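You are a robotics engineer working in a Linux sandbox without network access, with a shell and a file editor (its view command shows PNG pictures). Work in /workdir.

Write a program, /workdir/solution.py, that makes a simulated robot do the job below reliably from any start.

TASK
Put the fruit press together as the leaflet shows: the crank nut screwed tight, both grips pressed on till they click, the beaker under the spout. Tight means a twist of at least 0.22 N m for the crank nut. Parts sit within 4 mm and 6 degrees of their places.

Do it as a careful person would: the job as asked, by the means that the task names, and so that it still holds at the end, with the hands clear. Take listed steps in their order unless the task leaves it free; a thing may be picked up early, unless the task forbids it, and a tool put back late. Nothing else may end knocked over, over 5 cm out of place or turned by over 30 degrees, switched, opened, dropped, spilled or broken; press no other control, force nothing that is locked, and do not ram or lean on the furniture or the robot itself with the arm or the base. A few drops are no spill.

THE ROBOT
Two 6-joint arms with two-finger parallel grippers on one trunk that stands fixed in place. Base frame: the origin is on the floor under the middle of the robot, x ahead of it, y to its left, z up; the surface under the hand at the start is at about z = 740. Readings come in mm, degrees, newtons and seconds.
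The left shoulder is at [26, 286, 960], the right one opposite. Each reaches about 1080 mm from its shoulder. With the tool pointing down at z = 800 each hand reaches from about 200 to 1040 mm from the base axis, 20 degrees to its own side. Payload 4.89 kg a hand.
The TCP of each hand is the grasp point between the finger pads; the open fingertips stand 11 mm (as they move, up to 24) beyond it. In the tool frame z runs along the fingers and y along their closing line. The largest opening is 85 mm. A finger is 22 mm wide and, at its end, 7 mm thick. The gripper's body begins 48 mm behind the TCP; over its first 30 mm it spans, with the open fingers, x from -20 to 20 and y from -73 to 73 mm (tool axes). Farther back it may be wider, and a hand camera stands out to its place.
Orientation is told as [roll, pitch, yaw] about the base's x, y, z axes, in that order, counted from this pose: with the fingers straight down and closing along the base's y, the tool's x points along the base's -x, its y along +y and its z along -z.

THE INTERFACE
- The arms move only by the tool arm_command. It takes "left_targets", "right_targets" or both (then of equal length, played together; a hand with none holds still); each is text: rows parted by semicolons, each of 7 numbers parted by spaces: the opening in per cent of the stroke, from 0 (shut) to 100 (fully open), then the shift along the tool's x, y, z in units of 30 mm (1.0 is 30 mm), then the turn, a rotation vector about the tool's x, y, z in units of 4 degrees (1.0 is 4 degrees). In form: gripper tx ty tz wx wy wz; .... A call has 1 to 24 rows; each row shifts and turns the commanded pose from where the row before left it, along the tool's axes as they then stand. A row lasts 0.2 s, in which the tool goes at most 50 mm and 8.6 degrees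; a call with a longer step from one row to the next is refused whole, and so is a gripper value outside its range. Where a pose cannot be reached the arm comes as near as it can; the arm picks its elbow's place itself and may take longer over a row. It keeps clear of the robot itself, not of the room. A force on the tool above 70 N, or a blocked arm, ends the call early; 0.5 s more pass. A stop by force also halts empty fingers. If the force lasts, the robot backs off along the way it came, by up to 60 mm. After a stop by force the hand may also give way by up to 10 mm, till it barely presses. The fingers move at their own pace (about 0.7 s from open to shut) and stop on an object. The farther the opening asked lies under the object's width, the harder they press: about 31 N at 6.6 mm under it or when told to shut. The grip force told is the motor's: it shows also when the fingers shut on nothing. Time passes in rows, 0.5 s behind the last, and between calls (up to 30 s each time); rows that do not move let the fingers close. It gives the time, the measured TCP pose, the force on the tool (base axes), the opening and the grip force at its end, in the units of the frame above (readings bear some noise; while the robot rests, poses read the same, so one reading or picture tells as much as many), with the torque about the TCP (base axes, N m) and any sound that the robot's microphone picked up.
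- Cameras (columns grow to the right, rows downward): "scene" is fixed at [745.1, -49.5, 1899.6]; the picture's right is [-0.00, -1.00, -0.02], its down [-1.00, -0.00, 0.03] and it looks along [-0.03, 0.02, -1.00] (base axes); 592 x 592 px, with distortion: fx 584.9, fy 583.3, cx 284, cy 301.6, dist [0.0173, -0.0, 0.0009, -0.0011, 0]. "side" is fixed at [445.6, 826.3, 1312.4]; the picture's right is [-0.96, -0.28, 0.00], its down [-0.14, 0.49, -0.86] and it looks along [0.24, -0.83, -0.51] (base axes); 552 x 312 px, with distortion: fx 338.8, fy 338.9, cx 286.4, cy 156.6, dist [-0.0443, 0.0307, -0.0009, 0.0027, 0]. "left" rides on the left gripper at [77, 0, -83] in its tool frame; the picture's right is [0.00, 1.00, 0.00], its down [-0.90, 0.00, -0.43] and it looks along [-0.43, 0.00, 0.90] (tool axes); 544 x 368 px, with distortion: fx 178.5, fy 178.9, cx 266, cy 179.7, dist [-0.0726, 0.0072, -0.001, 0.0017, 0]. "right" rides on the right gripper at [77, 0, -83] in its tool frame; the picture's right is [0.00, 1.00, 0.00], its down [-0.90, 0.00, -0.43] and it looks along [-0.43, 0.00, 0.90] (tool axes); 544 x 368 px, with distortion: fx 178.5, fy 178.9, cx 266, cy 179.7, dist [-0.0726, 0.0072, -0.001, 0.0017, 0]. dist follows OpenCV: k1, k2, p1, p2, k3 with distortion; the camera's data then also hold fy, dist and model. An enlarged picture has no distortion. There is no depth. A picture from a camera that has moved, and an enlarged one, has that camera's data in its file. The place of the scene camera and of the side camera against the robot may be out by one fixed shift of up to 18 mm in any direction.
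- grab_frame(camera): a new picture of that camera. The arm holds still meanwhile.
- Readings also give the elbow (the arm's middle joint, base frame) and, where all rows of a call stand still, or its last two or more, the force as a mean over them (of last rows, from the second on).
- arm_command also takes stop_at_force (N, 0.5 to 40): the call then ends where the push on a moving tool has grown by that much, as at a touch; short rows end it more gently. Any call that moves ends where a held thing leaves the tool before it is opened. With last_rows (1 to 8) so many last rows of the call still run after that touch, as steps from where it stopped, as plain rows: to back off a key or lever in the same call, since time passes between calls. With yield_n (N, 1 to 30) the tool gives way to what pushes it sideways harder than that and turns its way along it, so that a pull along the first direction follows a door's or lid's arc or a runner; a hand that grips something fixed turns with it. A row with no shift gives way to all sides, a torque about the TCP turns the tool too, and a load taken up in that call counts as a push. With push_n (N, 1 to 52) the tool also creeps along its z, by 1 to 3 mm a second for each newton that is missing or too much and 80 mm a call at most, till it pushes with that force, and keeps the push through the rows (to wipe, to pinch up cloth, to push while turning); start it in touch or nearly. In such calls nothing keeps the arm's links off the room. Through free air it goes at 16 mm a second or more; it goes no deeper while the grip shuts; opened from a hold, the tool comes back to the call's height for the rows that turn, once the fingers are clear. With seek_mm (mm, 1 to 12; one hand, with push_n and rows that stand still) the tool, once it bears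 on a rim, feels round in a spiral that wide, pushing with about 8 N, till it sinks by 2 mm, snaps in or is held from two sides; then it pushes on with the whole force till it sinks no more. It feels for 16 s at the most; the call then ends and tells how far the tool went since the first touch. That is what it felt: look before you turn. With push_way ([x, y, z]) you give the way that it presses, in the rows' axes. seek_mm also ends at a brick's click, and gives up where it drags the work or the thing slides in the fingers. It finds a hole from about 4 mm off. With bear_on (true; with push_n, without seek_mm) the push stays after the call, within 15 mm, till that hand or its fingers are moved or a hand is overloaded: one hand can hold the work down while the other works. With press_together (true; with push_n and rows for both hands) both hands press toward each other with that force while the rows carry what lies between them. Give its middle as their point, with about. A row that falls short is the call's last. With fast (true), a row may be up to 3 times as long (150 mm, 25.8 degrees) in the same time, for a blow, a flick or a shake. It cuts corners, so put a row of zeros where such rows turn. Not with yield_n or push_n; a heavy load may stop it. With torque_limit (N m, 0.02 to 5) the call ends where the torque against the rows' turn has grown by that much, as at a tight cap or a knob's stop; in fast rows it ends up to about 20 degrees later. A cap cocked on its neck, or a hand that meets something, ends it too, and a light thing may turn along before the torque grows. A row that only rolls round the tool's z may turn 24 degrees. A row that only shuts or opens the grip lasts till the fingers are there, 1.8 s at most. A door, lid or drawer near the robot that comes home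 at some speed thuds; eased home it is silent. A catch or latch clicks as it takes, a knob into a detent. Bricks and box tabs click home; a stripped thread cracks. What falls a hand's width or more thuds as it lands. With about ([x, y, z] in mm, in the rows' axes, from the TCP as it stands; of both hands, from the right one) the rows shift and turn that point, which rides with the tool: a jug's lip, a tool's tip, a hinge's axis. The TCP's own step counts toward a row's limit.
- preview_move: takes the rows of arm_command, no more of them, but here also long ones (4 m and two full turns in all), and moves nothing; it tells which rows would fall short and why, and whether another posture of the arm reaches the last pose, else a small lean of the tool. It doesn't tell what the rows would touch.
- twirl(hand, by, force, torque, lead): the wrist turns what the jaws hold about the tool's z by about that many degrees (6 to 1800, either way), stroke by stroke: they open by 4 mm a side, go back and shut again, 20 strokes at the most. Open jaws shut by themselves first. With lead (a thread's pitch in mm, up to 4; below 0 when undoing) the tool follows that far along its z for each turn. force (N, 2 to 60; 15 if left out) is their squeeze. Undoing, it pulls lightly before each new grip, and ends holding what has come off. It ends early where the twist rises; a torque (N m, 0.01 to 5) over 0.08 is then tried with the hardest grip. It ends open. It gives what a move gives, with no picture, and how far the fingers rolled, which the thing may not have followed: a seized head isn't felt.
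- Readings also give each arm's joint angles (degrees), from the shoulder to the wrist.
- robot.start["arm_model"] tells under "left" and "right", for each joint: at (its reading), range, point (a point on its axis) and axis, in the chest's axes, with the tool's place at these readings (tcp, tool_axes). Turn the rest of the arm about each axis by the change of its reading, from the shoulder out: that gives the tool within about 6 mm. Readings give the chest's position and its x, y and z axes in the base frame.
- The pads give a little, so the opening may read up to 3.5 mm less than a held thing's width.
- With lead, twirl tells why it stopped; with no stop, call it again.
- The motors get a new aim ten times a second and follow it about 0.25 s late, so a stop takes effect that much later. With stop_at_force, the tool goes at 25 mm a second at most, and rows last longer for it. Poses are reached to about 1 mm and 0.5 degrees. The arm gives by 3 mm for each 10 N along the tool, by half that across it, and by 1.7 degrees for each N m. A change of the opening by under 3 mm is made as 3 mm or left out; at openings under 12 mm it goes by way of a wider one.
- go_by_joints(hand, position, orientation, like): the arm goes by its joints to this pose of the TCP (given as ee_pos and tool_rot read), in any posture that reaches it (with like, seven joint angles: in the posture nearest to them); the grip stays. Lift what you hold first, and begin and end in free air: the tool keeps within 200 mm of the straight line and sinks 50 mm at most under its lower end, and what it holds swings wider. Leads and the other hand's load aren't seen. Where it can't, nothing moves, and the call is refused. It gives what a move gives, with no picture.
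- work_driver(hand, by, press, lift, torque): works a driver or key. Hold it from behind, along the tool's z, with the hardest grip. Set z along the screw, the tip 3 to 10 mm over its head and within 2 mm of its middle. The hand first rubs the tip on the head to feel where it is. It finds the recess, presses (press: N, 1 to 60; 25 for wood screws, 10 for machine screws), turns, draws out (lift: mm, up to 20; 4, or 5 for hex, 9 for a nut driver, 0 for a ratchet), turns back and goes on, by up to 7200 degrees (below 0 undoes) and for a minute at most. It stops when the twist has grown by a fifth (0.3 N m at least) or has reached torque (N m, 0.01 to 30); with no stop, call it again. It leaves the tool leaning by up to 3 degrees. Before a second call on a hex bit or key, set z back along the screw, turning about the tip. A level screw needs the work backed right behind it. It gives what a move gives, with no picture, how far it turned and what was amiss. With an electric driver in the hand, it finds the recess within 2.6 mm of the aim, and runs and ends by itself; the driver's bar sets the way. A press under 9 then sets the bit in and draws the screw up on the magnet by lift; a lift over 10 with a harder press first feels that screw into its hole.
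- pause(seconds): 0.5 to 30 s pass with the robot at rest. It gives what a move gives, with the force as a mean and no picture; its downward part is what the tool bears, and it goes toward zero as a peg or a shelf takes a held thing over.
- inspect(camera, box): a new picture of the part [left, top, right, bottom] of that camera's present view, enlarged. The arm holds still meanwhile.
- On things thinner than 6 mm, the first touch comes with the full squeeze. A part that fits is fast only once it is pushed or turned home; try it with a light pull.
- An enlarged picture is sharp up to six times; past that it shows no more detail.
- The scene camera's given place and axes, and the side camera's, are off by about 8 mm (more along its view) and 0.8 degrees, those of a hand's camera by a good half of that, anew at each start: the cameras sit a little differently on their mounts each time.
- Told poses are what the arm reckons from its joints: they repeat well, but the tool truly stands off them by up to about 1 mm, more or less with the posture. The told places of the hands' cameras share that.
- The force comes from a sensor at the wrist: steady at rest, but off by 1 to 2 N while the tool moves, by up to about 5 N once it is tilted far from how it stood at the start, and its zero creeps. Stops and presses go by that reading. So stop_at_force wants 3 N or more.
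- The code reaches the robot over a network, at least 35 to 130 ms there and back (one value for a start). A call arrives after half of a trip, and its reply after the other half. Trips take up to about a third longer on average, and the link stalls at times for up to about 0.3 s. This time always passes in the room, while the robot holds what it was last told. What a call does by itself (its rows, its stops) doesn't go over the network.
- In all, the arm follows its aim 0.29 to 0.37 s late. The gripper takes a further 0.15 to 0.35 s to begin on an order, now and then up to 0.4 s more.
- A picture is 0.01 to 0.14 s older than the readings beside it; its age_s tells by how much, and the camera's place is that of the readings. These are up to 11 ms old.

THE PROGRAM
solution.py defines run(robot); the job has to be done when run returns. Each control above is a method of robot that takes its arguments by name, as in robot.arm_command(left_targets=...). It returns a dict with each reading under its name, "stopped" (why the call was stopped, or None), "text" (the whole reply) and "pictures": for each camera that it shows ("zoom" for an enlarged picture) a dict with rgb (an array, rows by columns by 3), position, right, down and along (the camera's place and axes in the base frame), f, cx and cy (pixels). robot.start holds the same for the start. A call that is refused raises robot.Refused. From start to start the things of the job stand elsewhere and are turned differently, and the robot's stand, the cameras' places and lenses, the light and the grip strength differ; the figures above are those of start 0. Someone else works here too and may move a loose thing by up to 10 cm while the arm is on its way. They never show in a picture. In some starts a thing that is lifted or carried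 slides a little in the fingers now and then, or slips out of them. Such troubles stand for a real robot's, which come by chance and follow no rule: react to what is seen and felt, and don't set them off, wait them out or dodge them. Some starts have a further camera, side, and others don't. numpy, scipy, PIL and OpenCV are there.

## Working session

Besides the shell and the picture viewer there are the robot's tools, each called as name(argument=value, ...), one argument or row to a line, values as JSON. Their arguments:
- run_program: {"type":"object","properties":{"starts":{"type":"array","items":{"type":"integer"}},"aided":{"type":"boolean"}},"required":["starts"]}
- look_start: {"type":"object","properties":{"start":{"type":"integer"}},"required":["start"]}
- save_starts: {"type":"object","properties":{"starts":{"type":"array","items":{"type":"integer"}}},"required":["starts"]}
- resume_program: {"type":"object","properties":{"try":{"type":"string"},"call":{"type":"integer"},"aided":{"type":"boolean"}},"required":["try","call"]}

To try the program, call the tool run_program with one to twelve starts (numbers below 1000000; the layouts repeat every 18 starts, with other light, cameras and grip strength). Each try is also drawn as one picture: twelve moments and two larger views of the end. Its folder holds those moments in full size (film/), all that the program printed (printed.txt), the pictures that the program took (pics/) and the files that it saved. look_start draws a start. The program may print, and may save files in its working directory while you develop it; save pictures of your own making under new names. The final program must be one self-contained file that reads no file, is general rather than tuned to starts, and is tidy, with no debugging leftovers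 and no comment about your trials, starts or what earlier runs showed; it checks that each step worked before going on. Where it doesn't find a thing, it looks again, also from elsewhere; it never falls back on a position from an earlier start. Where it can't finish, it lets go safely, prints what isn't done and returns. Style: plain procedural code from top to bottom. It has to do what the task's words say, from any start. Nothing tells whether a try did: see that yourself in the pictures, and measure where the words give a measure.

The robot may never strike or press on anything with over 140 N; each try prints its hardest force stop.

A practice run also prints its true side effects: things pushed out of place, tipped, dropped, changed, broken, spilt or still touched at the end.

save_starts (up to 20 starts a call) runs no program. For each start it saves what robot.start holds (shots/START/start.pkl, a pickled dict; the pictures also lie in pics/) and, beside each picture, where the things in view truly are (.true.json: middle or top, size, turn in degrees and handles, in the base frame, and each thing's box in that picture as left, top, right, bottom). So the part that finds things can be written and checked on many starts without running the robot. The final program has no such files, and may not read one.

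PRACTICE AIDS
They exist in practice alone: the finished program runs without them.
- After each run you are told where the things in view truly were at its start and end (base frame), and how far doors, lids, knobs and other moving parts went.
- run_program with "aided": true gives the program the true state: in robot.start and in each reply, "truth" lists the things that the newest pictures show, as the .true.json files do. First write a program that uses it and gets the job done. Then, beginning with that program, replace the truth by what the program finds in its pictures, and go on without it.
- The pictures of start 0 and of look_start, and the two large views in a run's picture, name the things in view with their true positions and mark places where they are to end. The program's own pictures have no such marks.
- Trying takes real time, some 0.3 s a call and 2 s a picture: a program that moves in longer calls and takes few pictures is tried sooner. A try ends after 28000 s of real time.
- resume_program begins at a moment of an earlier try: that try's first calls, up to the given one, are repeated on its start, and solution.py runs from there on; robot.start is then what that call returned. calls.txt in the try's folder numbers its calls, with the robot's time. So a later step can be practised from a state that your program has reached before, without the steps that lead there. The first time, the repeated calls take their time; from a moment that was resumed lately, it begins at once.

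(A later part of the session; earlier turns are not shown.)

View /workdir/runs/020_start50/film.png

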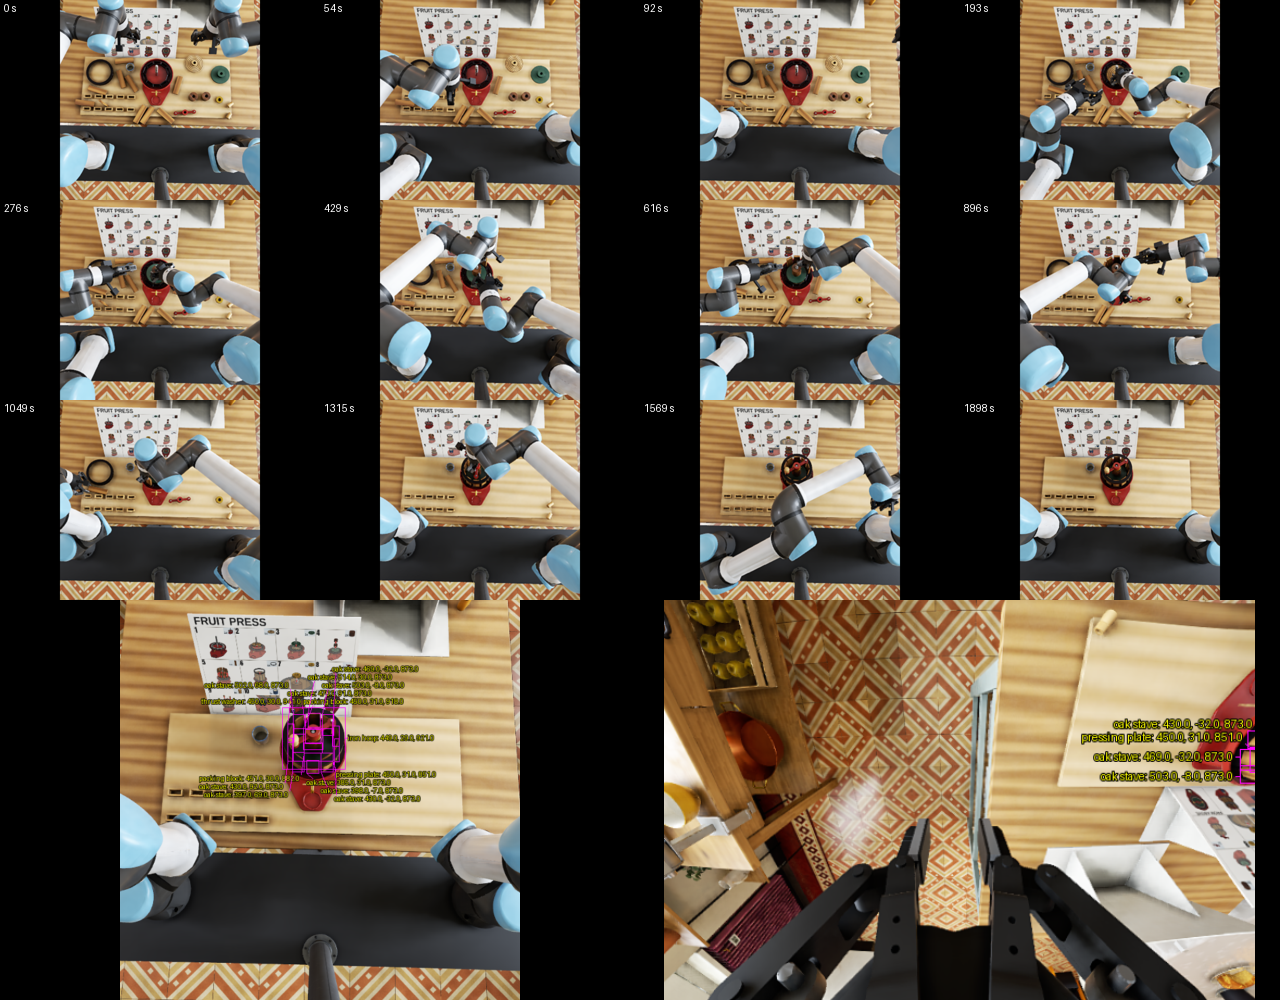

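```bash
cd /workdir && wc -l src/*.py && cat src/10_math.py src/20_arm.py src/30_motion.py
```

```text
   110 src/10_math.py
   106 src/20_arm.py
   179 src/30_motion.py
    95 src/40_camera.py
    79 src/45_calibrate.py
    74 src/50_edges.py
   161 src/55_fit.py
    67 src/60_shapes.py
   254 src/65_search.py
   277 src/70_grasps.py
   185 src/75_track.py
   252 src/80_hands.py
   244 src/85_job.py
  2083 total
import itertools
from types import SimpleNamespace as Record

import cv2
import numpy as np
from scipy import ndimage, sparse
from scipy.spatial import cKDTree
from scipy.spatial.transform import Rotation

# Lengths are in mm, angles in degrees, poses are 4 x 4 matrices in the base frame.
HANDS = ("left", "right")
OTHER = {"left": "right", "right": "left"}
X, Y, Z = np.eye(3)
POINTING_DOWN = np.diag([-1.0, 1.0, -1.0, 1.0])

state = Record()


# ---------------------------------------------------------------- geometry

def unit(v):
    return v / np.maximum(np.linalg.norm(v, axis=-1, keepdims=True), 1e-9)


def shift(*v):
    T = np.eye(4)
    T[:3, 3] = v if len(v) == 3 else v[0]
    return T


def turn(axis, angle=1.0):
    T = np.eye(4)
    T[:3, :3] = Rotation.from_rotvec(np.asarray(axis, float) * angle, degrees=True).as_matrix()
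    return T


def frame(origin, z, x=X):
    """The pose at origin with its z axis along z and its x axis as near to x as can be."""
    z = unit(np.asarray(z, float))
    y = unit(np.cross(z, x + np.array([1e-6, 2e-6, 3e-6])))
    T = np.zeros(z.shape[:-1] + (4, 4))
    T[..., :3, :], T[..., 3, 3] = np.stack(np.broadcast_arrays(np.cross(y, z), y, z, origin), -1), 1
    return T


def inv(T):
    return np.linalg.inv(T)


def apply(T, points):
    """Points as placed by a pose, or by each of several poses."""
    return points @ T[..., :3, :3].swapaxes(-1, -2) + (T[:3, 3] if T.ndim == 2 else T[:, None, :3, 3])


def twist(v):
    """A small motion as a pose: three shifts and a rotation vector."""
    return shift(v[:3]) @ turn(v[3:])


def untwist(T):
    return np.r_[T[:3, 3], Rotation.from_matrix(T[:3, :3]).as_rotvec(degrees=True)]


def apart(A, B):
    """Distance and angle between two poses."""
    v = untwist(inv(A) @ B)
    return np.linalg.norm(v[:3]), np.linalg.norm(v[3:])


def slope(axis):
    """Angle between an axis and straight up."""
    return np.degrees(np.arccos(np.clip(axis[2], -1, 1)))


def heading(v):
    return np.degrees(np.arctan2(v[1], v[0]))


def box(T, half):
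    return Record(pose=T, back=inv(T), half=np.asarray(half, float), bore=None, reach=np.linalg.norm(half))


def tube(T, radius, low, high, bore=0.0):
    T = T @ shift(0, 0, (low + high) / 2)
    half = np.array([radius, radius, (high - low) / 2])
    return Record(pose=T, back=inv(T), half=half, bore=bore, reach=np.hypot(radius, half[2]))


def moved(solids, T):
    return [Record(**{**vars(s), "pose": T @ s.pose, "back": s.back @ inv(T)}) for s in solids]


def distance(solids, points):
    """Signed distance from each point to the nearest of the solids."""
    best = np.full(points.shape[:-1], 1e3)
    for s in solids:
        p = apply(s.back, points)
        if s.bore is None:
            d = np.abs(p) - s.half
        else:
            r = np.hypot(p[..., 0], p[..., 1])
            side = np.maximum(r - s.half[0], s.bore - r) if s.bore else r - s.half[0]
            d = np.stack([side, np.abs(p[..., 2]) - s.half[2]], -1)
        best = np.minimum(best, np.sqrt((np.maximum(d, 0) ** 2).sum(-1)) + np.minimum(d.max(-1), 0))
    return best


def near(solids, point, radius):
    return [s for s in solids if np.linalg.norm(s.pose[:3, 3] - point) < radius + s.reach]


# ---------------------------------------------------------------- the robot's body

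MIRROR = {"right": np.diag([1.0, 1, 1, 1]), "left": np.diag([1.0, -1, 1, 1])}
ARM_FOOT = np.array([60.0, -420.0, 960.0])
JOINT_LOW = np.array([-110, -60, 14, -40, 14, -168.0])
JOINT_HIGH = np.array([110, 100, 157, 225, 166, 168.0])
JOINT_COST = np.array([1.5, 1.5, 1.0, 0.8, 0.8, 0.5])
PARKED = np.array([-48.0, -5.0, 100.0, 95.0, 90.0, -48.0])
TRUNK = [box(shift(0, 0, 777), [161, 572, 22]), tube(shift(-60, 0, 0), 45, 800, 1700)]
TABLE_TOP = 740.0


def arm_points(hand, q):
    """Tool pose and the corners of the arm's links at the joint angles q."""
    s, c = np.sin(np.radians(q)), np.cos(np.radians(q))
    ahead, across = np.array([c[0], s[0], 0]), np.array([-s[0], c[0], 0])
    fore, pitch = np.radians(q[1] + q[2]), np.radians(q[1] + q[2] - q[3])
    shoulder = ARM_FOOT + 138 * across
    elbow = shoulder + 425 * (s[1] * ahead + c[1] * Z)
    inner_elbow = elbow - 131 * across
    wrist = inner_elbow + 392 * (np.sin(fore) * ahead + np.cos(fore) * Z)
    out, down = np.cos(pitch) * ahead - np.sin(pitch) * Z, -np.sin(pitch) * ahead - np.cos(pitch) * Z
    knuckle = wrist + 127 * across
    centre = knuckle + 100 * out
    z = s[4] * down + c[4] * across
    T = frame(centre + 242 * z, z, -c[5] * out - s[5] * np.cross(z, out))
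    corners = np.array([shoulder, elbow, inner_elbow, wrist, knuckle, centre])
    return MIRROR[hand] @ T @ MIRROR[hand], apply(MIRROR[hand], corners)


def joints_for(hand, T):
    """Joint angles of the elbow-up posture at a tool pose, or None if it is out of easy reach."""
    T = MIRROR[hand] @ T @ MIRROR[hand]
    x, z = T[:3, 0], T[:3, 2]
    centre = T[:3, 3] - 242 * z - ARM_FOOT
    span = np.hypot(centre[0], centre[1])
    if span < 200:
        return None
    pan = np.arctan2(centre[1], centre[0]) - np.arcsin(134 / span)
    ahead, across = np.array([np.cos(pan), np.sin(pan), 0]), np.array([-np.sin(pan), np.cos(pan), 0])
    pitch = np.arctan2(-z @ ahead, -z[2])
    out = np.cos(pitch) * ahead - np.sin(pitch) * Z
    r, h = centre @ ahead - 100 * np.cos(pitch), centre[2] + 100 * np.sin(pitch)
    bend = np.arccos(np.clip((r * r + h * h - 425**2 - 392**2) / (2 * 425 * 392), -1, 1))
    lift = np.arctan2(r, h) - np.arctan2(392 * np.sin(bend), 425 + 392 * np.cos(bend))
    roll = np.arctan2(-x @ np.cross(z, out), -x @ out)
    q = np.degrees([pan, lift, bend, lift + bend - pitch, np.arccos(np.clip(z @ across, -1, 1)), roll])
    return q if np.all(q > JOINT_LOW) and np.all(q < JOINT_HIGH) else None


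def finger_tip(opening):
    """How far the fingertips stand beyond the TCP."""
    return 24.2 - 13.2 * (max(opening - 6, 0) / 79) ** 2.2


def balls_along(a, b, radius, count):
    return np.c_[np.linspace(a, b, count), np.full(count, float(radius))]


def finger_balls(opening):
    """Both finger ends as small balls (x, y, z, radius) in the tool frame."""
    tip, gap = finger_tip(opening), opening / 2
    rows = [balls_along([-8, gap + 3.6, tip - back], [8, gap + 3.6, tip - back], 3.6, 5) for back in (3.2, 8)]
    rows += [balls_along([-10.5, gap + out, tip - 0.5], [10.5, gap + out, tip - 0.5], 0.5, 4) for out in (0.5, 6.5)]
    rows += [balls_along([-5, gap + 6.3, tip - back], [5, gap + 6.3, tip - back], 6.3, 3) for back in range(12, 37, 6)]
    one = np.vstack(rows)
    return np.vstack([one, one * [1, -1, 1, 1]])


def hand_balls(opening):
    """The gripper behind its finger ends, with the camera and the box across from it, as balls in the tool frame."""
    tip, gap = finger_tip(opening), opening / 2
    rows = [balls_along([x, gap + 9, tip - 43], [1.3 * x, 14, -66], 8, 5) for x in (-9, 9)]
    rows += [balls_along([x, gap + 23, tip - 50], [x, 60, -62 - 0.3 * opening], 10, 5) for x in (-5, 5)]
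    rows += [balls_along([0, 10, -68], [0, 50, -80], 20, 3), balls_along([-40, 9, -96], [-40, 9, -112], 18, 2)]
    one = np.vstack(rows)
    camera = np.vstack([balls_along([46, 0, -119], [63, 0, -112], 13, 2), [86, 0, -101, 26]])
    return np.vstack([one, one * [1, -1, 1, 1], balls_along([0, 0, -108], [0, 0, -282], 43, 7), camera])


def placed_balls(T, balls):
    return np.c_[apply(T, balls[:, :3]), balls[:, 3]]


def link_balls(hand, q):
    """Upper arm (8 balls), forearm (10) and wrist (8) as balls in the base frame."""
    shoulder, elbow, inner_elbow, wrist, knuckle, centre = arm_points(hand, q)[1]
    return np.vstack([balls_along(shoulder, elbow, 62, 8), balls_along(inner_elbow, wrist, 50, 10),
                      balls_along(1.2 * wrist - 0.2 * knuckle, knuckle, 50, 4), balls_along(1.3 * knuckle - 0.3 * centre, centre, 50, 4)])


def body_balls(hand, q, opening):
    T = arm_points(hand, q)[0]
    return np.vstack([link_balls(hand, q), placed_balls(T, np.vstack([hand_balls(opening), finger_balls(opening)]))])


def gap_between(a, b):
    return (np.linalg.norm(a[:, None, :3] - b[None, :, :3], axis=2) - a[:, None, 3] - b[None, :, 3]).min()


def gap_to(solids, balls):
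    """Smallest gap between the balls and the solids."""
    middle = balls[:, :3].mean(0)
    solids = near(solids, middle, np.linalg.norm(balls[:, :3] - middle, axis=1).max() + 80)
    return (distance(solids, balls[:, :3]) - balls[:, 3]).min()

# ---------------------------------------------------------------- moving

class Setback(Exception):
    """A step did not work out and may be tried afresh."""


def ask(name, **arguments):
    state.calls = getattr(state, "calls", 0) + 1  #D
    try:
        reply = getattr(state.robot, name)(**arguments)
    except state.robot.Refused as refusal:
        raise Setback(f"a call was refused ({refusal})")
    extra = [l for l in reply.get("text", "").split("\n") if l and not l.startswith(("left", "right", "chest", "time")) and "as much as was asked" not in l]  #D
    if extra and name != "inspect": log("    reply", name, extra, [k for k in reply if not k.startswith(("left", "right", "chest", "time"))])  #D
    if "left_ee_pos" in reply:
        state.reading = reply
    watch(reply)  #D
    state.heard += str(reply.get("heard", ""))
    return reply


def measured(hand):
    T = shift(state.reading[hand + "_ee_pos"])
    T[:3, :3] = Rotation.from_euler("xyz", state.reading[hand + "_tool_rot"], degrees=True).as_matrix()
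    return T @ POINTING_DOWN


def joints(hand):
    return np.delete(state.reading[hand + "_joint angles"], 2)


def width(hand):
    return state.reading[hand + "_opening"]


def play(hand, poses, **options):
    """Send the tool through the poses, one row each. Returns why it stopped early, or None."""
    while poses:
        poses = line(state.aim[hand], poses[0], 48, 8.4) + poses[1:]
        batch, poses = poses[:24], poses[24:]
        steps = [untwist(inv(A) @ B) for A, B in zip([state.aim[hand]] + batch, batch)]
        rows = [" ".join(f"{v:.4f}" for v in [state.opening[hand] / 0.85, *step[:3] / 30, *step[3:] / 4]) for step in steps]
        stopped = ask("arm_command", **{hand + "_targets": "; ".join(rows)}, **options)["stopped"]
        miss = untwist(inv(batch[-1]) @ measured(hand))
        off = np.linalg.norm(miss[:3]) > 2.5 or np.linalg.norm(miss[3:]) > 1.2
        state.aim[hand] = batch[-1] @ twist(miss * (1.0 if stopped or off or "push_n" in options else 0.25))
        if stopped and "left the tool" in stopped:
            raise Setback("a part slipped out of the fingers")
        if stopped:
            return stopped
    return None


def line(A, B, step=30.0, angle=7.0):
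    """Poses along the straight way from A to B."""
    v = untwist(inv(A) @ B)
    count = int(max(1, np.ceil(np.linalg.norm(v[:3]) / step), np.ceil(np.linalg.norm(v[3:]) / angle)))
    return [A @ twist(v * (i + 1) / count) for i in range(count)]


def glide(hand, T, step=30.0, **options):
    return play(hand, line(state.aim[hand], T, step), **options)


def set_jaws(hand, opening):
    state.opening[hand] = float(np.clip(opening, 0, 85))
    play(hand, [state.aim[hand]])


def obstacles(*skip):
    return state.furniture + solids_of(part for part in state.loose + state.fitted if not any(part is other for other in skip))


def arm_and_load(hand, q, opening):
    balls, held = body_balls(hand, q, opening), state.held[hand]
    if held is None:
        return balls
    return np.vstack([balls, placed_balls(arm_points(hand, q)[0] @ held.pose, SHAPES[held.kind].balls)])


def fellow(hand):
    """The other arm as balls: where it is if it has to stay there, else where it parks."""
    other = OTHER[hand]
    return arm_and_load(other, joints(other) if state.held[other] else PARKED, state.opening[other])


def swept(hand, poses):
    """The arm and its load as balls, all along the straight ways through the tool poses."""
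    stops = [joints_for(hand, T) for A, B in zip(poses[:1] + poses, poses) for T in line(A, B, 45, 20)]
    return np.vstack([arm_and_load(hand, q, state.opening[hand]) for q in stops if q is not None])


def own_gap(balls):
    """Smallest gap between the balls of an arm and the trunk, or between its hand and its upper arm."""
    return min(gap_to(TRUNK, balls[4:26]) - 15, gap_to(TRUNK, balls[26:]) + 2, gap_between(balls[26:], balls[:15]) + 8)


def room(hand, q, solids, other):
    """The smallest gaps of the arm and its load at the joint angles q: to the solids, to the robot itself and to the table."""
    balls = arm_and_load(hand, q, state.opening[hand])
    return np.array([gap_to(solids, balls[8:]), own_gap(balls), gap_between(balls, other) - 5, (balls[:, 2] - balls[:, 3]).min() - TABLE_TOP])


def swing(hand, qa, qb):
    """Joint angles on the direct way from qa to qb, close enough together for one row each."""
    for count in itertools.count(1):
        way = np.linspace(qa, qb, count + 1)
        poses = [arm_points(hand, q)[0] for q in way]
        steps = np.array([apart(A, B) for A, B in zip(poses, poses[1:])])
        if np.all(steps.max(0) <= (44, 8)):
            return list(way[1:])


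def route(hand, goal, tight=False):
    """Joint angles of a clear way to the goal, or None. Unless it is tight, it keeps above anything that may stand on the bench."""
    solids, margins = obstacles(), np.array([5.0, 5, 5, 5] if tight else [18.0, 18, 18, 130])
    start, other = joints(hand), arm_and_load(OTHER[hand], joints(OTHER[hand]), width(OTHER[hand]))
    ends = [(arm_points(hand, q)[0], room(hand, q, solids, other)) for q in (start, goal)]

    def leg(qa, qb):
        way = swing(hand, qa, qb)
        for q in np.linspace(qa, qb, 2 * len(way) + 1)[1:]:
            T = arm_points(hand, q)[0]
            allowed = np.min([gaps - 1 + 0.15 * np.linalg.norm(T[:3, 3] - end[:3, 3]) for end, gaps in ends], axis=0)
            if np.any(room(hand, q, solids, other) < np.minimum(margins, allowed)):
                return None
        return way

    def raised(q, height):
        T = arm_points(hand, q)[0]
        lifted = joints_for(hand, shift(0, 0, max(0.0, height - T[2, 3])) @ T)
        return q if lifted is None else lifted

    home = np.r_[(start[0] + goal[0]) / 2, PARKED[1:5], (start[5] + goal[5]) / 2]
    options = [[]] + [[raised(start, h), raised(goal, h)] for h in (900, 1000, 1100)]
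    detours = np.clip(home + state.random.uniform(-1, 1, (25 * tight, 6)) * [50, 25, 30, 45, 45, 60], JOINT_LOW, JOINT_HIGH)
    options += [[raised(start, 1080), via, raised(goal, 1080)] for via in (home, PARKED)] + [[via] for via in detours]
    for stops in options:
        way, stops = [], [start] + stops + [goal]
        for qa, qb in zip(stops, stops[1:]):
            part = leg(qa, qb) if np.abs(qa - qb).max() > 1e-6 else []
            if part is None:
                break
            way += part
        else:
            return way
    return None


def travel(hand, T, *onward, make_way=True):
    """Bring the tool to a pose through free air. The other arm, if empty, makes way for that and for the poses that are to follow."""
    goal, other = joints_for(hand, T), OTHER[hand]
    if goal is None:
        raise Setback("a pose is out of reach")
    blocked = gap_between(swept(hand, [T, *onward]), body_balls(other, joints(other), width(other))) < 25
    movable = make_way and not state.held[other] and np.abs(joints(other) - PARKED).max() > 3
    way = None if blocked and movable else route(hand, goal)
    if way is None and movable:
        park(other)
        way = route(hand, goal)
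    way = route(hand, goal, tight=True) if way is None else way
    if way is None:
        raise Setback("there is no clear way")
    stopped = play(hand, [arm_points(hand, q)[0] for q in way[:-1]] + [T])
    if not stopped and apart(state.aim[hand], T)[0] > 1.5:
        stopped = glide(hand, T)
    if stopped or apart(measured(hand), T)[0] > 4:
        log("  not there", T[:3, 3], untwist(inv(T) @ measured(hand)), goal, joints(hand), state.reading["text"][:300])  #D
        raise Setback(f"the {hand} arm did not arrive ({stopped})")


def park(hand):
    travel(hand, arm_points(hand, PARKED)[0], make_way=False)


def effort(hand, q):
    return np.abs((q - joints(hand)) * JOINT_COST).max()
```

```bash
cd /workdir && cat src/70_grasps.py
```

```text
# ---------------------------------------------------------------- choosing grasps
# A grasp is a tool pose in the part's own frame, with the width between the fingers and a cost.

RELEASE, STANDOFF, HANDOVER_COST = 10.0, 100.0, 5.0


def grasp(tip, approach, closing, size, cost=0.0, direct=True):
    pose = frame(np.asarray(tip, float), approach, np.cross(closing, approach)) @ shift(0, 0, -finger_tip(size))
    return Record(pose=pose, size=size, cost=cost, direct=direct)


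def round_grasp(size, low, tilt=0.0, cost=0.0):
    """Across an upright round body, the tool tilted with its camera side down, the fingers reaching down to low."""
    return grasp([-0.17 * tilt, 0, low + 11 * np.sin(np.radians(tilt))], apply(turn(Y, tilt), -Z), -Y, size, cost)


def slant_grasp(tilt, rise):
    """Across the belly of a lying grip, the tool tilted from the grip's axis, the fingers this far over the least height."""
    approach = apply(turn(Y, tilt), -Z)
    return grasp([rise - 9.3 - 11 * approach[2], 0, 23 + 8.5 * approach[2]], approach, -Y, 23, (tilt - 45) / 12 + rise / 2)


def end_grasp(lean, depth):
    """Across the thickness of a stave, at its end."""
    return grasp([0, 0, 55 - depth], apply(turn(Y, lean), -Z), Y, 10, (24 - depth) / 8 + abs(lean) / 10)


def canted(g, angle):
    """A grasp turned about a stave's length, so that it takes a tipped stave by two opposite edges."""
    return Record(**{**vars(g), "pose": turn(Z, angle) @ g.pose})


def stave_grasps():
    """Across the thickness and across the width, all round the stave. Only those near its end can set it in a socket."""
    found = [end_grasp(lean, depth) for lean in (0, -15, 15, -35, 35) for depth in (24, 16)]
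    found += [grasp([0, 0, 33], apply(turn(X, lean), -Z), X, 31, 3 + abs(lean) / 10) for lean in (0, -20, 20, -40, 40)]
    for z, lean in itertools.product((0, 12, 24, 36, 46, 53), (0, -20, 20, -40, 40)):
        cost = abs(lean) / 30 + (max(z - 15, 0) / 18) ** 2
        corner = 11 * np.sin(np.radians(abs(lean)))
        found += [grasp([0, corner - past, z], apply(turn(X, lean), -Y), X, 31, cost + more, False) for past, more in ((8, 0), (3.5, 0.5), (1.5, 2), (0, 4), (-1.3, 7))]
        found += [grasp([corner - past, 0, z], apply(turn(Y, lean), -X), Y, 10, cost + more, False) for past, more in ((8, 0), (-3, 1))]
        found += [canted(grasp([0, corner - past, z], apply(turn(X, lean), -Y), X, 32, cost + more, False), cant)
                  for past, more in ((9, 3), (6, 5)) for cant in (-25, 25)]
    return found


def with_rolls(grasps):
    return grasps + [Record(**{**vars(g), "pose": g.pose @ turn(Z, 180)}) for g in grasps]


ALL_ROUND = np.array([turn(Z, yaw) for yaw in range(0, 360, 15)])
STAVE_TURNS = np.array([HOME, turn(X, 180), turn(Y, 180), turn(Z, 180)])
GRASPS = {
    "disc": [round_grasp(32, 8.5, 35)],
    "plate": [round_grasp(42, 11, 35)],
    "block": [round_grasp(48, 18), round_grasp(48, 14, 35, 1), round_grasp(48, 25, 0, 2), round_grasp(48, 10, 50, 3)],
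    "stave": with_rolls(stave_grasps()),
    "hoop": with_rolls([grasp([0, 70.2, 9], -Z, Y, 14)]),
    "washer": [round_grasp(40, 2), round_grasp(40, 4, 0, 2), round_grasp(40, 2, 20, 2)],
    "crank": [round_grasp(32, 16)],
    "grip": with_rolls([slant_grasp(tilt, rise) for tilt in (45, 60, 75, 90) for rise in (0, 2, 4)]) + [round_grasp(23, 15, 0, 1)],
    "beaker": [round_grasp(45, 18, 20), round_grasp(45, 16, 35, 1), round_grasp(45, 24, 10, 2), round_grasp(45, 13, 50, 3)],
}
TAKINGS = [[end_grasp(side * lean, 24).pose for side in (-1, 1) if lean or side > 0] for lean in (0, 15, 35)]


def symmetries(kind):
    return STAVE_TURNS if kind == "stave" else ALL_ROUND


def gripper_balls(opening, backs=(0,)):
    """The gripper as balls, at several distances back along its way in."""
    balls = np.vstack([finger_balls(opening), hand_balls(opening)])
    return np.vstack([balls - [0, 0, back, 0] for back in backs])


def clearances(tools, balls, solids):
    """For each tool pose, the gap between the balls and the solids, and their height over the ground."""
    points = apply(tools, balls[:, :3])
    close = near(solids, tools[:, :3, 3].mean(0), 260)
    low = points[..., 2] - balls[:, 3] < max([s.pose[2, 3] + np.abs(s.pose[2, :3]) @ s.half for s in close], default=0) + 12
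    gaps = np.full(low.shape, 12.0)
    gaps[low] = distance(close, points[low]) - np.broadcast_to(balls[:, 3], low.shape)[low]
    return np.minimum(gaps.min(1), 12), (points[..., 2] - balls[:, 3] - ground(points)).min(1)


def raised_obstacles(*skip):
    """The obstacles without the board's slab, which counts as ground."""
    return [s for s in obstacles(*skip) if s.half[:2].min() < 170 or s.half[2] > 10]


def arm_is_clear(hand, T, solids):
    q = joints_for(hand, T)
    return q is not None and min(gap_to(solids, link_balls(hand, q)[8:]), own_gap(body_balls(hand, q, 50))) > 10


def deliveries(hand, in_hand, size, step):
    """Ways to set a held part in its place, best first: the poses that the part goes through, and a cost."""
    solids, found = obstacles(), []
    places = step.place @ symmetries(step.kind)
    places = places[(places @ inv(in_hand))[:, 2, 2] < 0.2]
    for way in step.ways if len(places) else []:
        way = state.press @ np.array(way)
        gaps = np.minimum(*clearances(way[-1] @ places @ inv(in_hand), gripper_balls(size + RELEASE, (0, 30)), solids))
        for place, gap in zip(places[gaps > step.least_gap], gaps[gaps > step.least_gap]):
            poses = way @ place
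            if all(arm_is_clear(hand, T, solids) for T in poses @ inv(in_hand)):
                q = joints_for(hand, poses[-1] @ inv(in_hand))
                strain = effort(hand, q) / 90 + abs(q[5]) / 60 + abs(q[4] - 90) / 20 + abs(q[3] - 95) / 40 + 30 / q[2]
                found.append(Record(place=place, poses=poses, cost=strain - min(gap, 8)))
        if found:
            break
    return sorted(found, key=lambda way: way.cost)


def takings(taker, step):
    """The straightest grasps at a stave's end with which a hand can set it in its socket."""
    for group in TAKINGS:
        found = [S @ G for G in group if deliveries(taker, inv(G), 10, step) for S in STAVE_TURNS]
        if found:
            return found
    return []


def meeting(giver, in_hand, size, grasps):
    """Where the other hand can take over a held stave by its end: the giver's tool pose and the taker's grasp, or None."""
    taker, solids, options = OTHER[giver], obstacles(), []
    for G in grasps:
        gap = gap_between(gripper_balls(size + 12, (0, 30)), placed_balls(in_hand @ G, gripper_balls(30, (0, 40))))
        pointing = (in_hand @ G)[:3, 2]
        if gap < 5:
            continue
        level = frame(0 * Z, Y if giver == "right" else -Y, -Z) @ inv(frame(0 * Z, Z - pointing, Z + pointing + 0.01 * X))
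        for pitch, yaw, roll in itertools.product((0, -30, 30, -60), (0, -25, 25), (0, -20, 20)):
            R = turn(Z, yaw) @ turn(X, roll) @ turn(Y, pitch) @ level
            for rank, spot in enumerate(((-90, -200, 180), (-90, 200, 220), (-110, 0, 300))):
                T = shift(state.press[:3, 3] + spot - apply(R, in_hand[:3, 3])) @ R
                qs = joints_for(giver, T), joints_for(taker, T @ in_hand @ G)
                if qs[0] is not None and qs[1] is not None:
                    strain = sum(np.abs(q[3:] - [95, 90, 0]) ** 2 @ [0.5, 1, 0.15] for q in qs) / 1500
                    options.append((strain + 2 * rank - min(gap, 25) / 4, T, G, qs))
    for _, T, G, qs in sorted(options, key=lambda option: option[0])[:25]:
        bodies = [body_balls(hand, q, 35) for hand, q in zip((giver, taker), qs)]
        starts = (giver, T @ shift(0, 0, -60)), (taker, T @ in_hand @ G @ shift(0, 0, -55))
        if gap_between(bodies[0][:26], bodies[1]) > 25 and gap_between(bodies[0], bodies[1][:26]) > 25:
            if min(min(gap_to(solids, body[8:]), own_gap(body)) for body in bodies) > 20 and all(arm_is_clear(hand, start, solids) for hand, start in starts):
                return T, G
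    return None


def burden(part):
    """How much of the other loose parts lies over a part."""
    points = apply(part.pose, SHAPES[part.kind].skin[::3])
    others = near(solids_of(other for other in state.loose if other is not part), part.pose[:3, 3], 90)
    return np.mean(np.any([distance(others, points + rise * Z) < -1.5 for rise in (6, 14, 25, 40)], axis=0))


def clear_grasps(part, solids):
    """The grasps of a part that the hand has room for: hand, grasp, tool pose, opening and cost."""
    own, found = solids_of([part]), []
    pose = part.pose if part.kind in ("stave", "crank") else frame(part.pose[:3, 3], part.pose[:3, 2], Z)
    grasps = [(g, pose @ S @ g.pose) for g in GRASPS[part.kind] for S in symmetries(part.kind)]
    for size in {g.size for g, _ in grasps}:
        group = [(g, T) for g, T in grasps if g.size == size and T[2, 2] < -0.55]
        shut = clearances(np.array([T for _, T in group]), finger_balls(size), solids) if group else []
        group = [option for option, gap, height in zip(group, *shut) if gap > 0.3 and height > 0.5]
        for spare in (14, 9, 5):
            if not group:
                break
            tools = np.array([T for _, T in group])
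            gaps, heights = clearances(tools, gripper_balls(size + spare, (0, 25, 55, 90)), solids)
            gaps = np.minimum(gaps, clearances(tools, hand_balls(size + spare), own)[0])
            for (g, T), gap, height in zip(group, gaps, heights):
                if gap > 0.3 and height > 0.3:
                    cost = g.cost + 6 / (0.3 + min(gap, 6)) + 6 / (spare / 2 - 1) + slope(-T[:3, 2]) / 25
                    found += [Record(hand=hand, part=part, grasp=g, tool=T, opening=size + spare, cost=cost + far_side(hand, T)) for hand in HANDS]
            group = [option for option, gap, height in zip(group, gaps, heights) if gap < 5 or height <= 0.3]
    return found


def best_pickup(part, step):
    """The best of the clear grasps that an arm reaches and can finish the step from, by itself or by handing over."""
    def least_cost(way):
        return way.cost + HANDOVER_COST * (not way.grasp.direct)

    solids, direct, passable, best = raised_obstacles(part), {}, {}, None
    standing = moved(PRESS.solids, state.press) + solids_of(state.fitted)
    grasps = {hand: takings(OTHER[hand], step) if part.kind == "stave" else [] for hand in HANDS}
    ways = clear_grasps(part, solids)
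    for way, T in itertools.product(ways, step.tried):
        if np.linalg.norm((way.tool - T)[:3, 3]) < 15 and np.abs(np.diag(way.tool[:3, :3].T @ T[:3, :3])).min() > 0.98:
            way.cost += 7
    for way in sorted(ways, key=least_cost):
        hand, g, key = way.hand, way.grasp, (way.hand, id(way.grasp))
        if least_cost(way) > (best.cost - 0.4 if best else step.dearest_grasp):
            break
        path = line(way.tool @ shift(0, 0, -STANDOFF), way.tool, 20) + line(way.tool, shift(0, 0, 125) @ way.tool, 20)
        if not all(arm_is_clear(hand, T, solids) for T in (way.tool, path[0], path[-1])):
            continue
        if clearances(np.array(path), hand_balls(way.opening), standing)[0].min() < 4:
            continue
        if key not in direct:
            direct[key] = g.direct and bool(deliveries(hand, inv(g.pose), g.size, step))
        way.direct = direct[key]
        way.cost += abs(joints_for(hand, way.tool)[5]) / 150 + HANDOVER_COST * (not way.direct)
        if best is None or way.cost < best.cost:
            if not way.direct and key not in passable:
                passable[key] = meeting(hand, inv(g.pose), g.size, grasps[hand]) is not None
            best = way if way.direct or passable[key] else best
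    return best


def far_side(hand, T):
    """The cost of reaching across to the other arm's side."""
    return max(0.0, (T[1, 3] - state.press[1, 3]) * (1 if hand == "right" else -1) + 60) / 40


def urgency(part):
    """Leaning staves go before standing ones, and these before the lying ones, from the top of a heap down."""
    lean = min(slope(part.pose[:3, 2]), slope(-part.pose[:3, 2]))
    if part.kind != "stave":
        return -part.setbacks
    height = part.pose[2, 3] - state.board[2, 3]
    return (3 if 4 < lean < 60 else 2 if lean <= 4 else height / 30) - 3 * (burden(part) > 0) - 1.5 * part.setbacks


def choose(step, parts):
    """The best way to pick up one of the parts, or None."""
    best = None
    for rank, part in sorted(((urgency(part), part) for part in parts), key=lambda entry: -entry[0]):
        if best is not None and best.cost < 3 + HANDOVER_COST * (part.kind == "stave") - 5 * rank:
            break
        way = best_pickup(part, step)
        if way is not None:
            way.cost -= 5 * rank
            best = way if best is None or way.cost < best.cost else best
    return best


def shove_plans(part):
    """Ways to shove a boxed-in stave to where it lies flat and the fingers fit round it, best first.

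    Each has the places on the ground where the pushing face starts and ends (x along the push), and the stave's new pose."""
    on_board = part.pose[2, 3] > state.board[2, 3] + 2
    centre = np.r_[part.pose[:2, 3], state.board[2, 3] - 12 * (not on_board)]
    solids = raised_obstacles(part) + ([] if on_board else [box(state.board, [*BOARD.solids[0].half[:2], 60])])
    grid = level_grid(centre - 280, centre + 280, 2, centre[2])
    free = np.min([distance(near(solids, centre, 330), grid + rise * Z) for rise in (4, 13)], axis=0).reshape(int(np.sqrt(len(grid))), -1)

    def gap(poses, points):
        cells = (apply(poses, points)[..., :2] - grid[0, :2]) / 2
        return ndimage.map_coordinates(free, np.moveaxis(cells, -1, 0), order=1, mode="nearest").min(-1)

    def overhang(poses):
        bounds = BOARD.solids[0].half[:2] + (-4 if on_board else np.array([20, 110]))
        return (np.abs(apply(inv(state.board) @ poses, np.array([-20 * X, 20 * X]))[..., :2]) - bounds).max((-1, -2))

    rim, finger = (prism(rectangle(*half), 0, 0, 4, sides=False)[:, :3] for half in ((55, 15.5), (11, 6.5)))
    fingers, corners = np.vstack([finger + 26.5 * Y, finger - 26.5 * Y]), apply(part.pose, SHAPES["stave"].skin)
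    start, lengths, options = frame(centre, Z, part.pose[:3, 2]), np.arange(10, 201, 5), []
    least, outmost = min(gap(start[None], rim)[0], 0.5) - 1, max(overhang(start[None])[0] + 1, 0)
    for aside, angle, quarter in itertools.product((0, -3, 3, -6, 6), range(-12, 13, 2), range(0, 360, 90)):
        squared = start @ shift(0, aside, 0) @ turn(Z, angle)
        push = squared @ turn(Z, quarter)
        poses = spread_over(np.outer(lengths, push[:3, 0]), [squared]).astype(float)
        gaps = np.where(overhang(poses) < outmost, gap(poses, rim), -99)
        passage = np.minimum.accumulate(gaps)
        room_at_end = np.max([np.minimum(gap(poses, fingers + along * X), 6) - abs(along) / 15 for along in (-36, -24, 0, 24, 36)], axis=0)
        cramped = np.maximum(120 - distance(TRUNK, apply(poses, np.array([-55 * X, 55 * X]))).max(1), 0) / 8
        costs = lengths / 40 + abs(angle) / 3 + abs(aside) / 6 + cramped - np.minimum(passage, 4) - np.minimum(gaps, 8) / 2 - room_at_end
        costs[(passage < least) | (gaps < 0) | (room_at_end < 2)] = np.inf
        best, behind = costs.argmin(), apply(inv(push), corners)[:, 0].min() - 3
        face = push @ shift(behind, 0, 0), push @ shift(lengths[best] - (15.5 if quarter % 180 else 55), 0, 0)
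        options.append(Record(cost=costs[best], face=np.array(face), pose=poses[best] @ frame(5 * Z, X, Y)))
    return sorted((way for way in options if np.isfinite(way.cost)), key=lambda way: way.cost)
```

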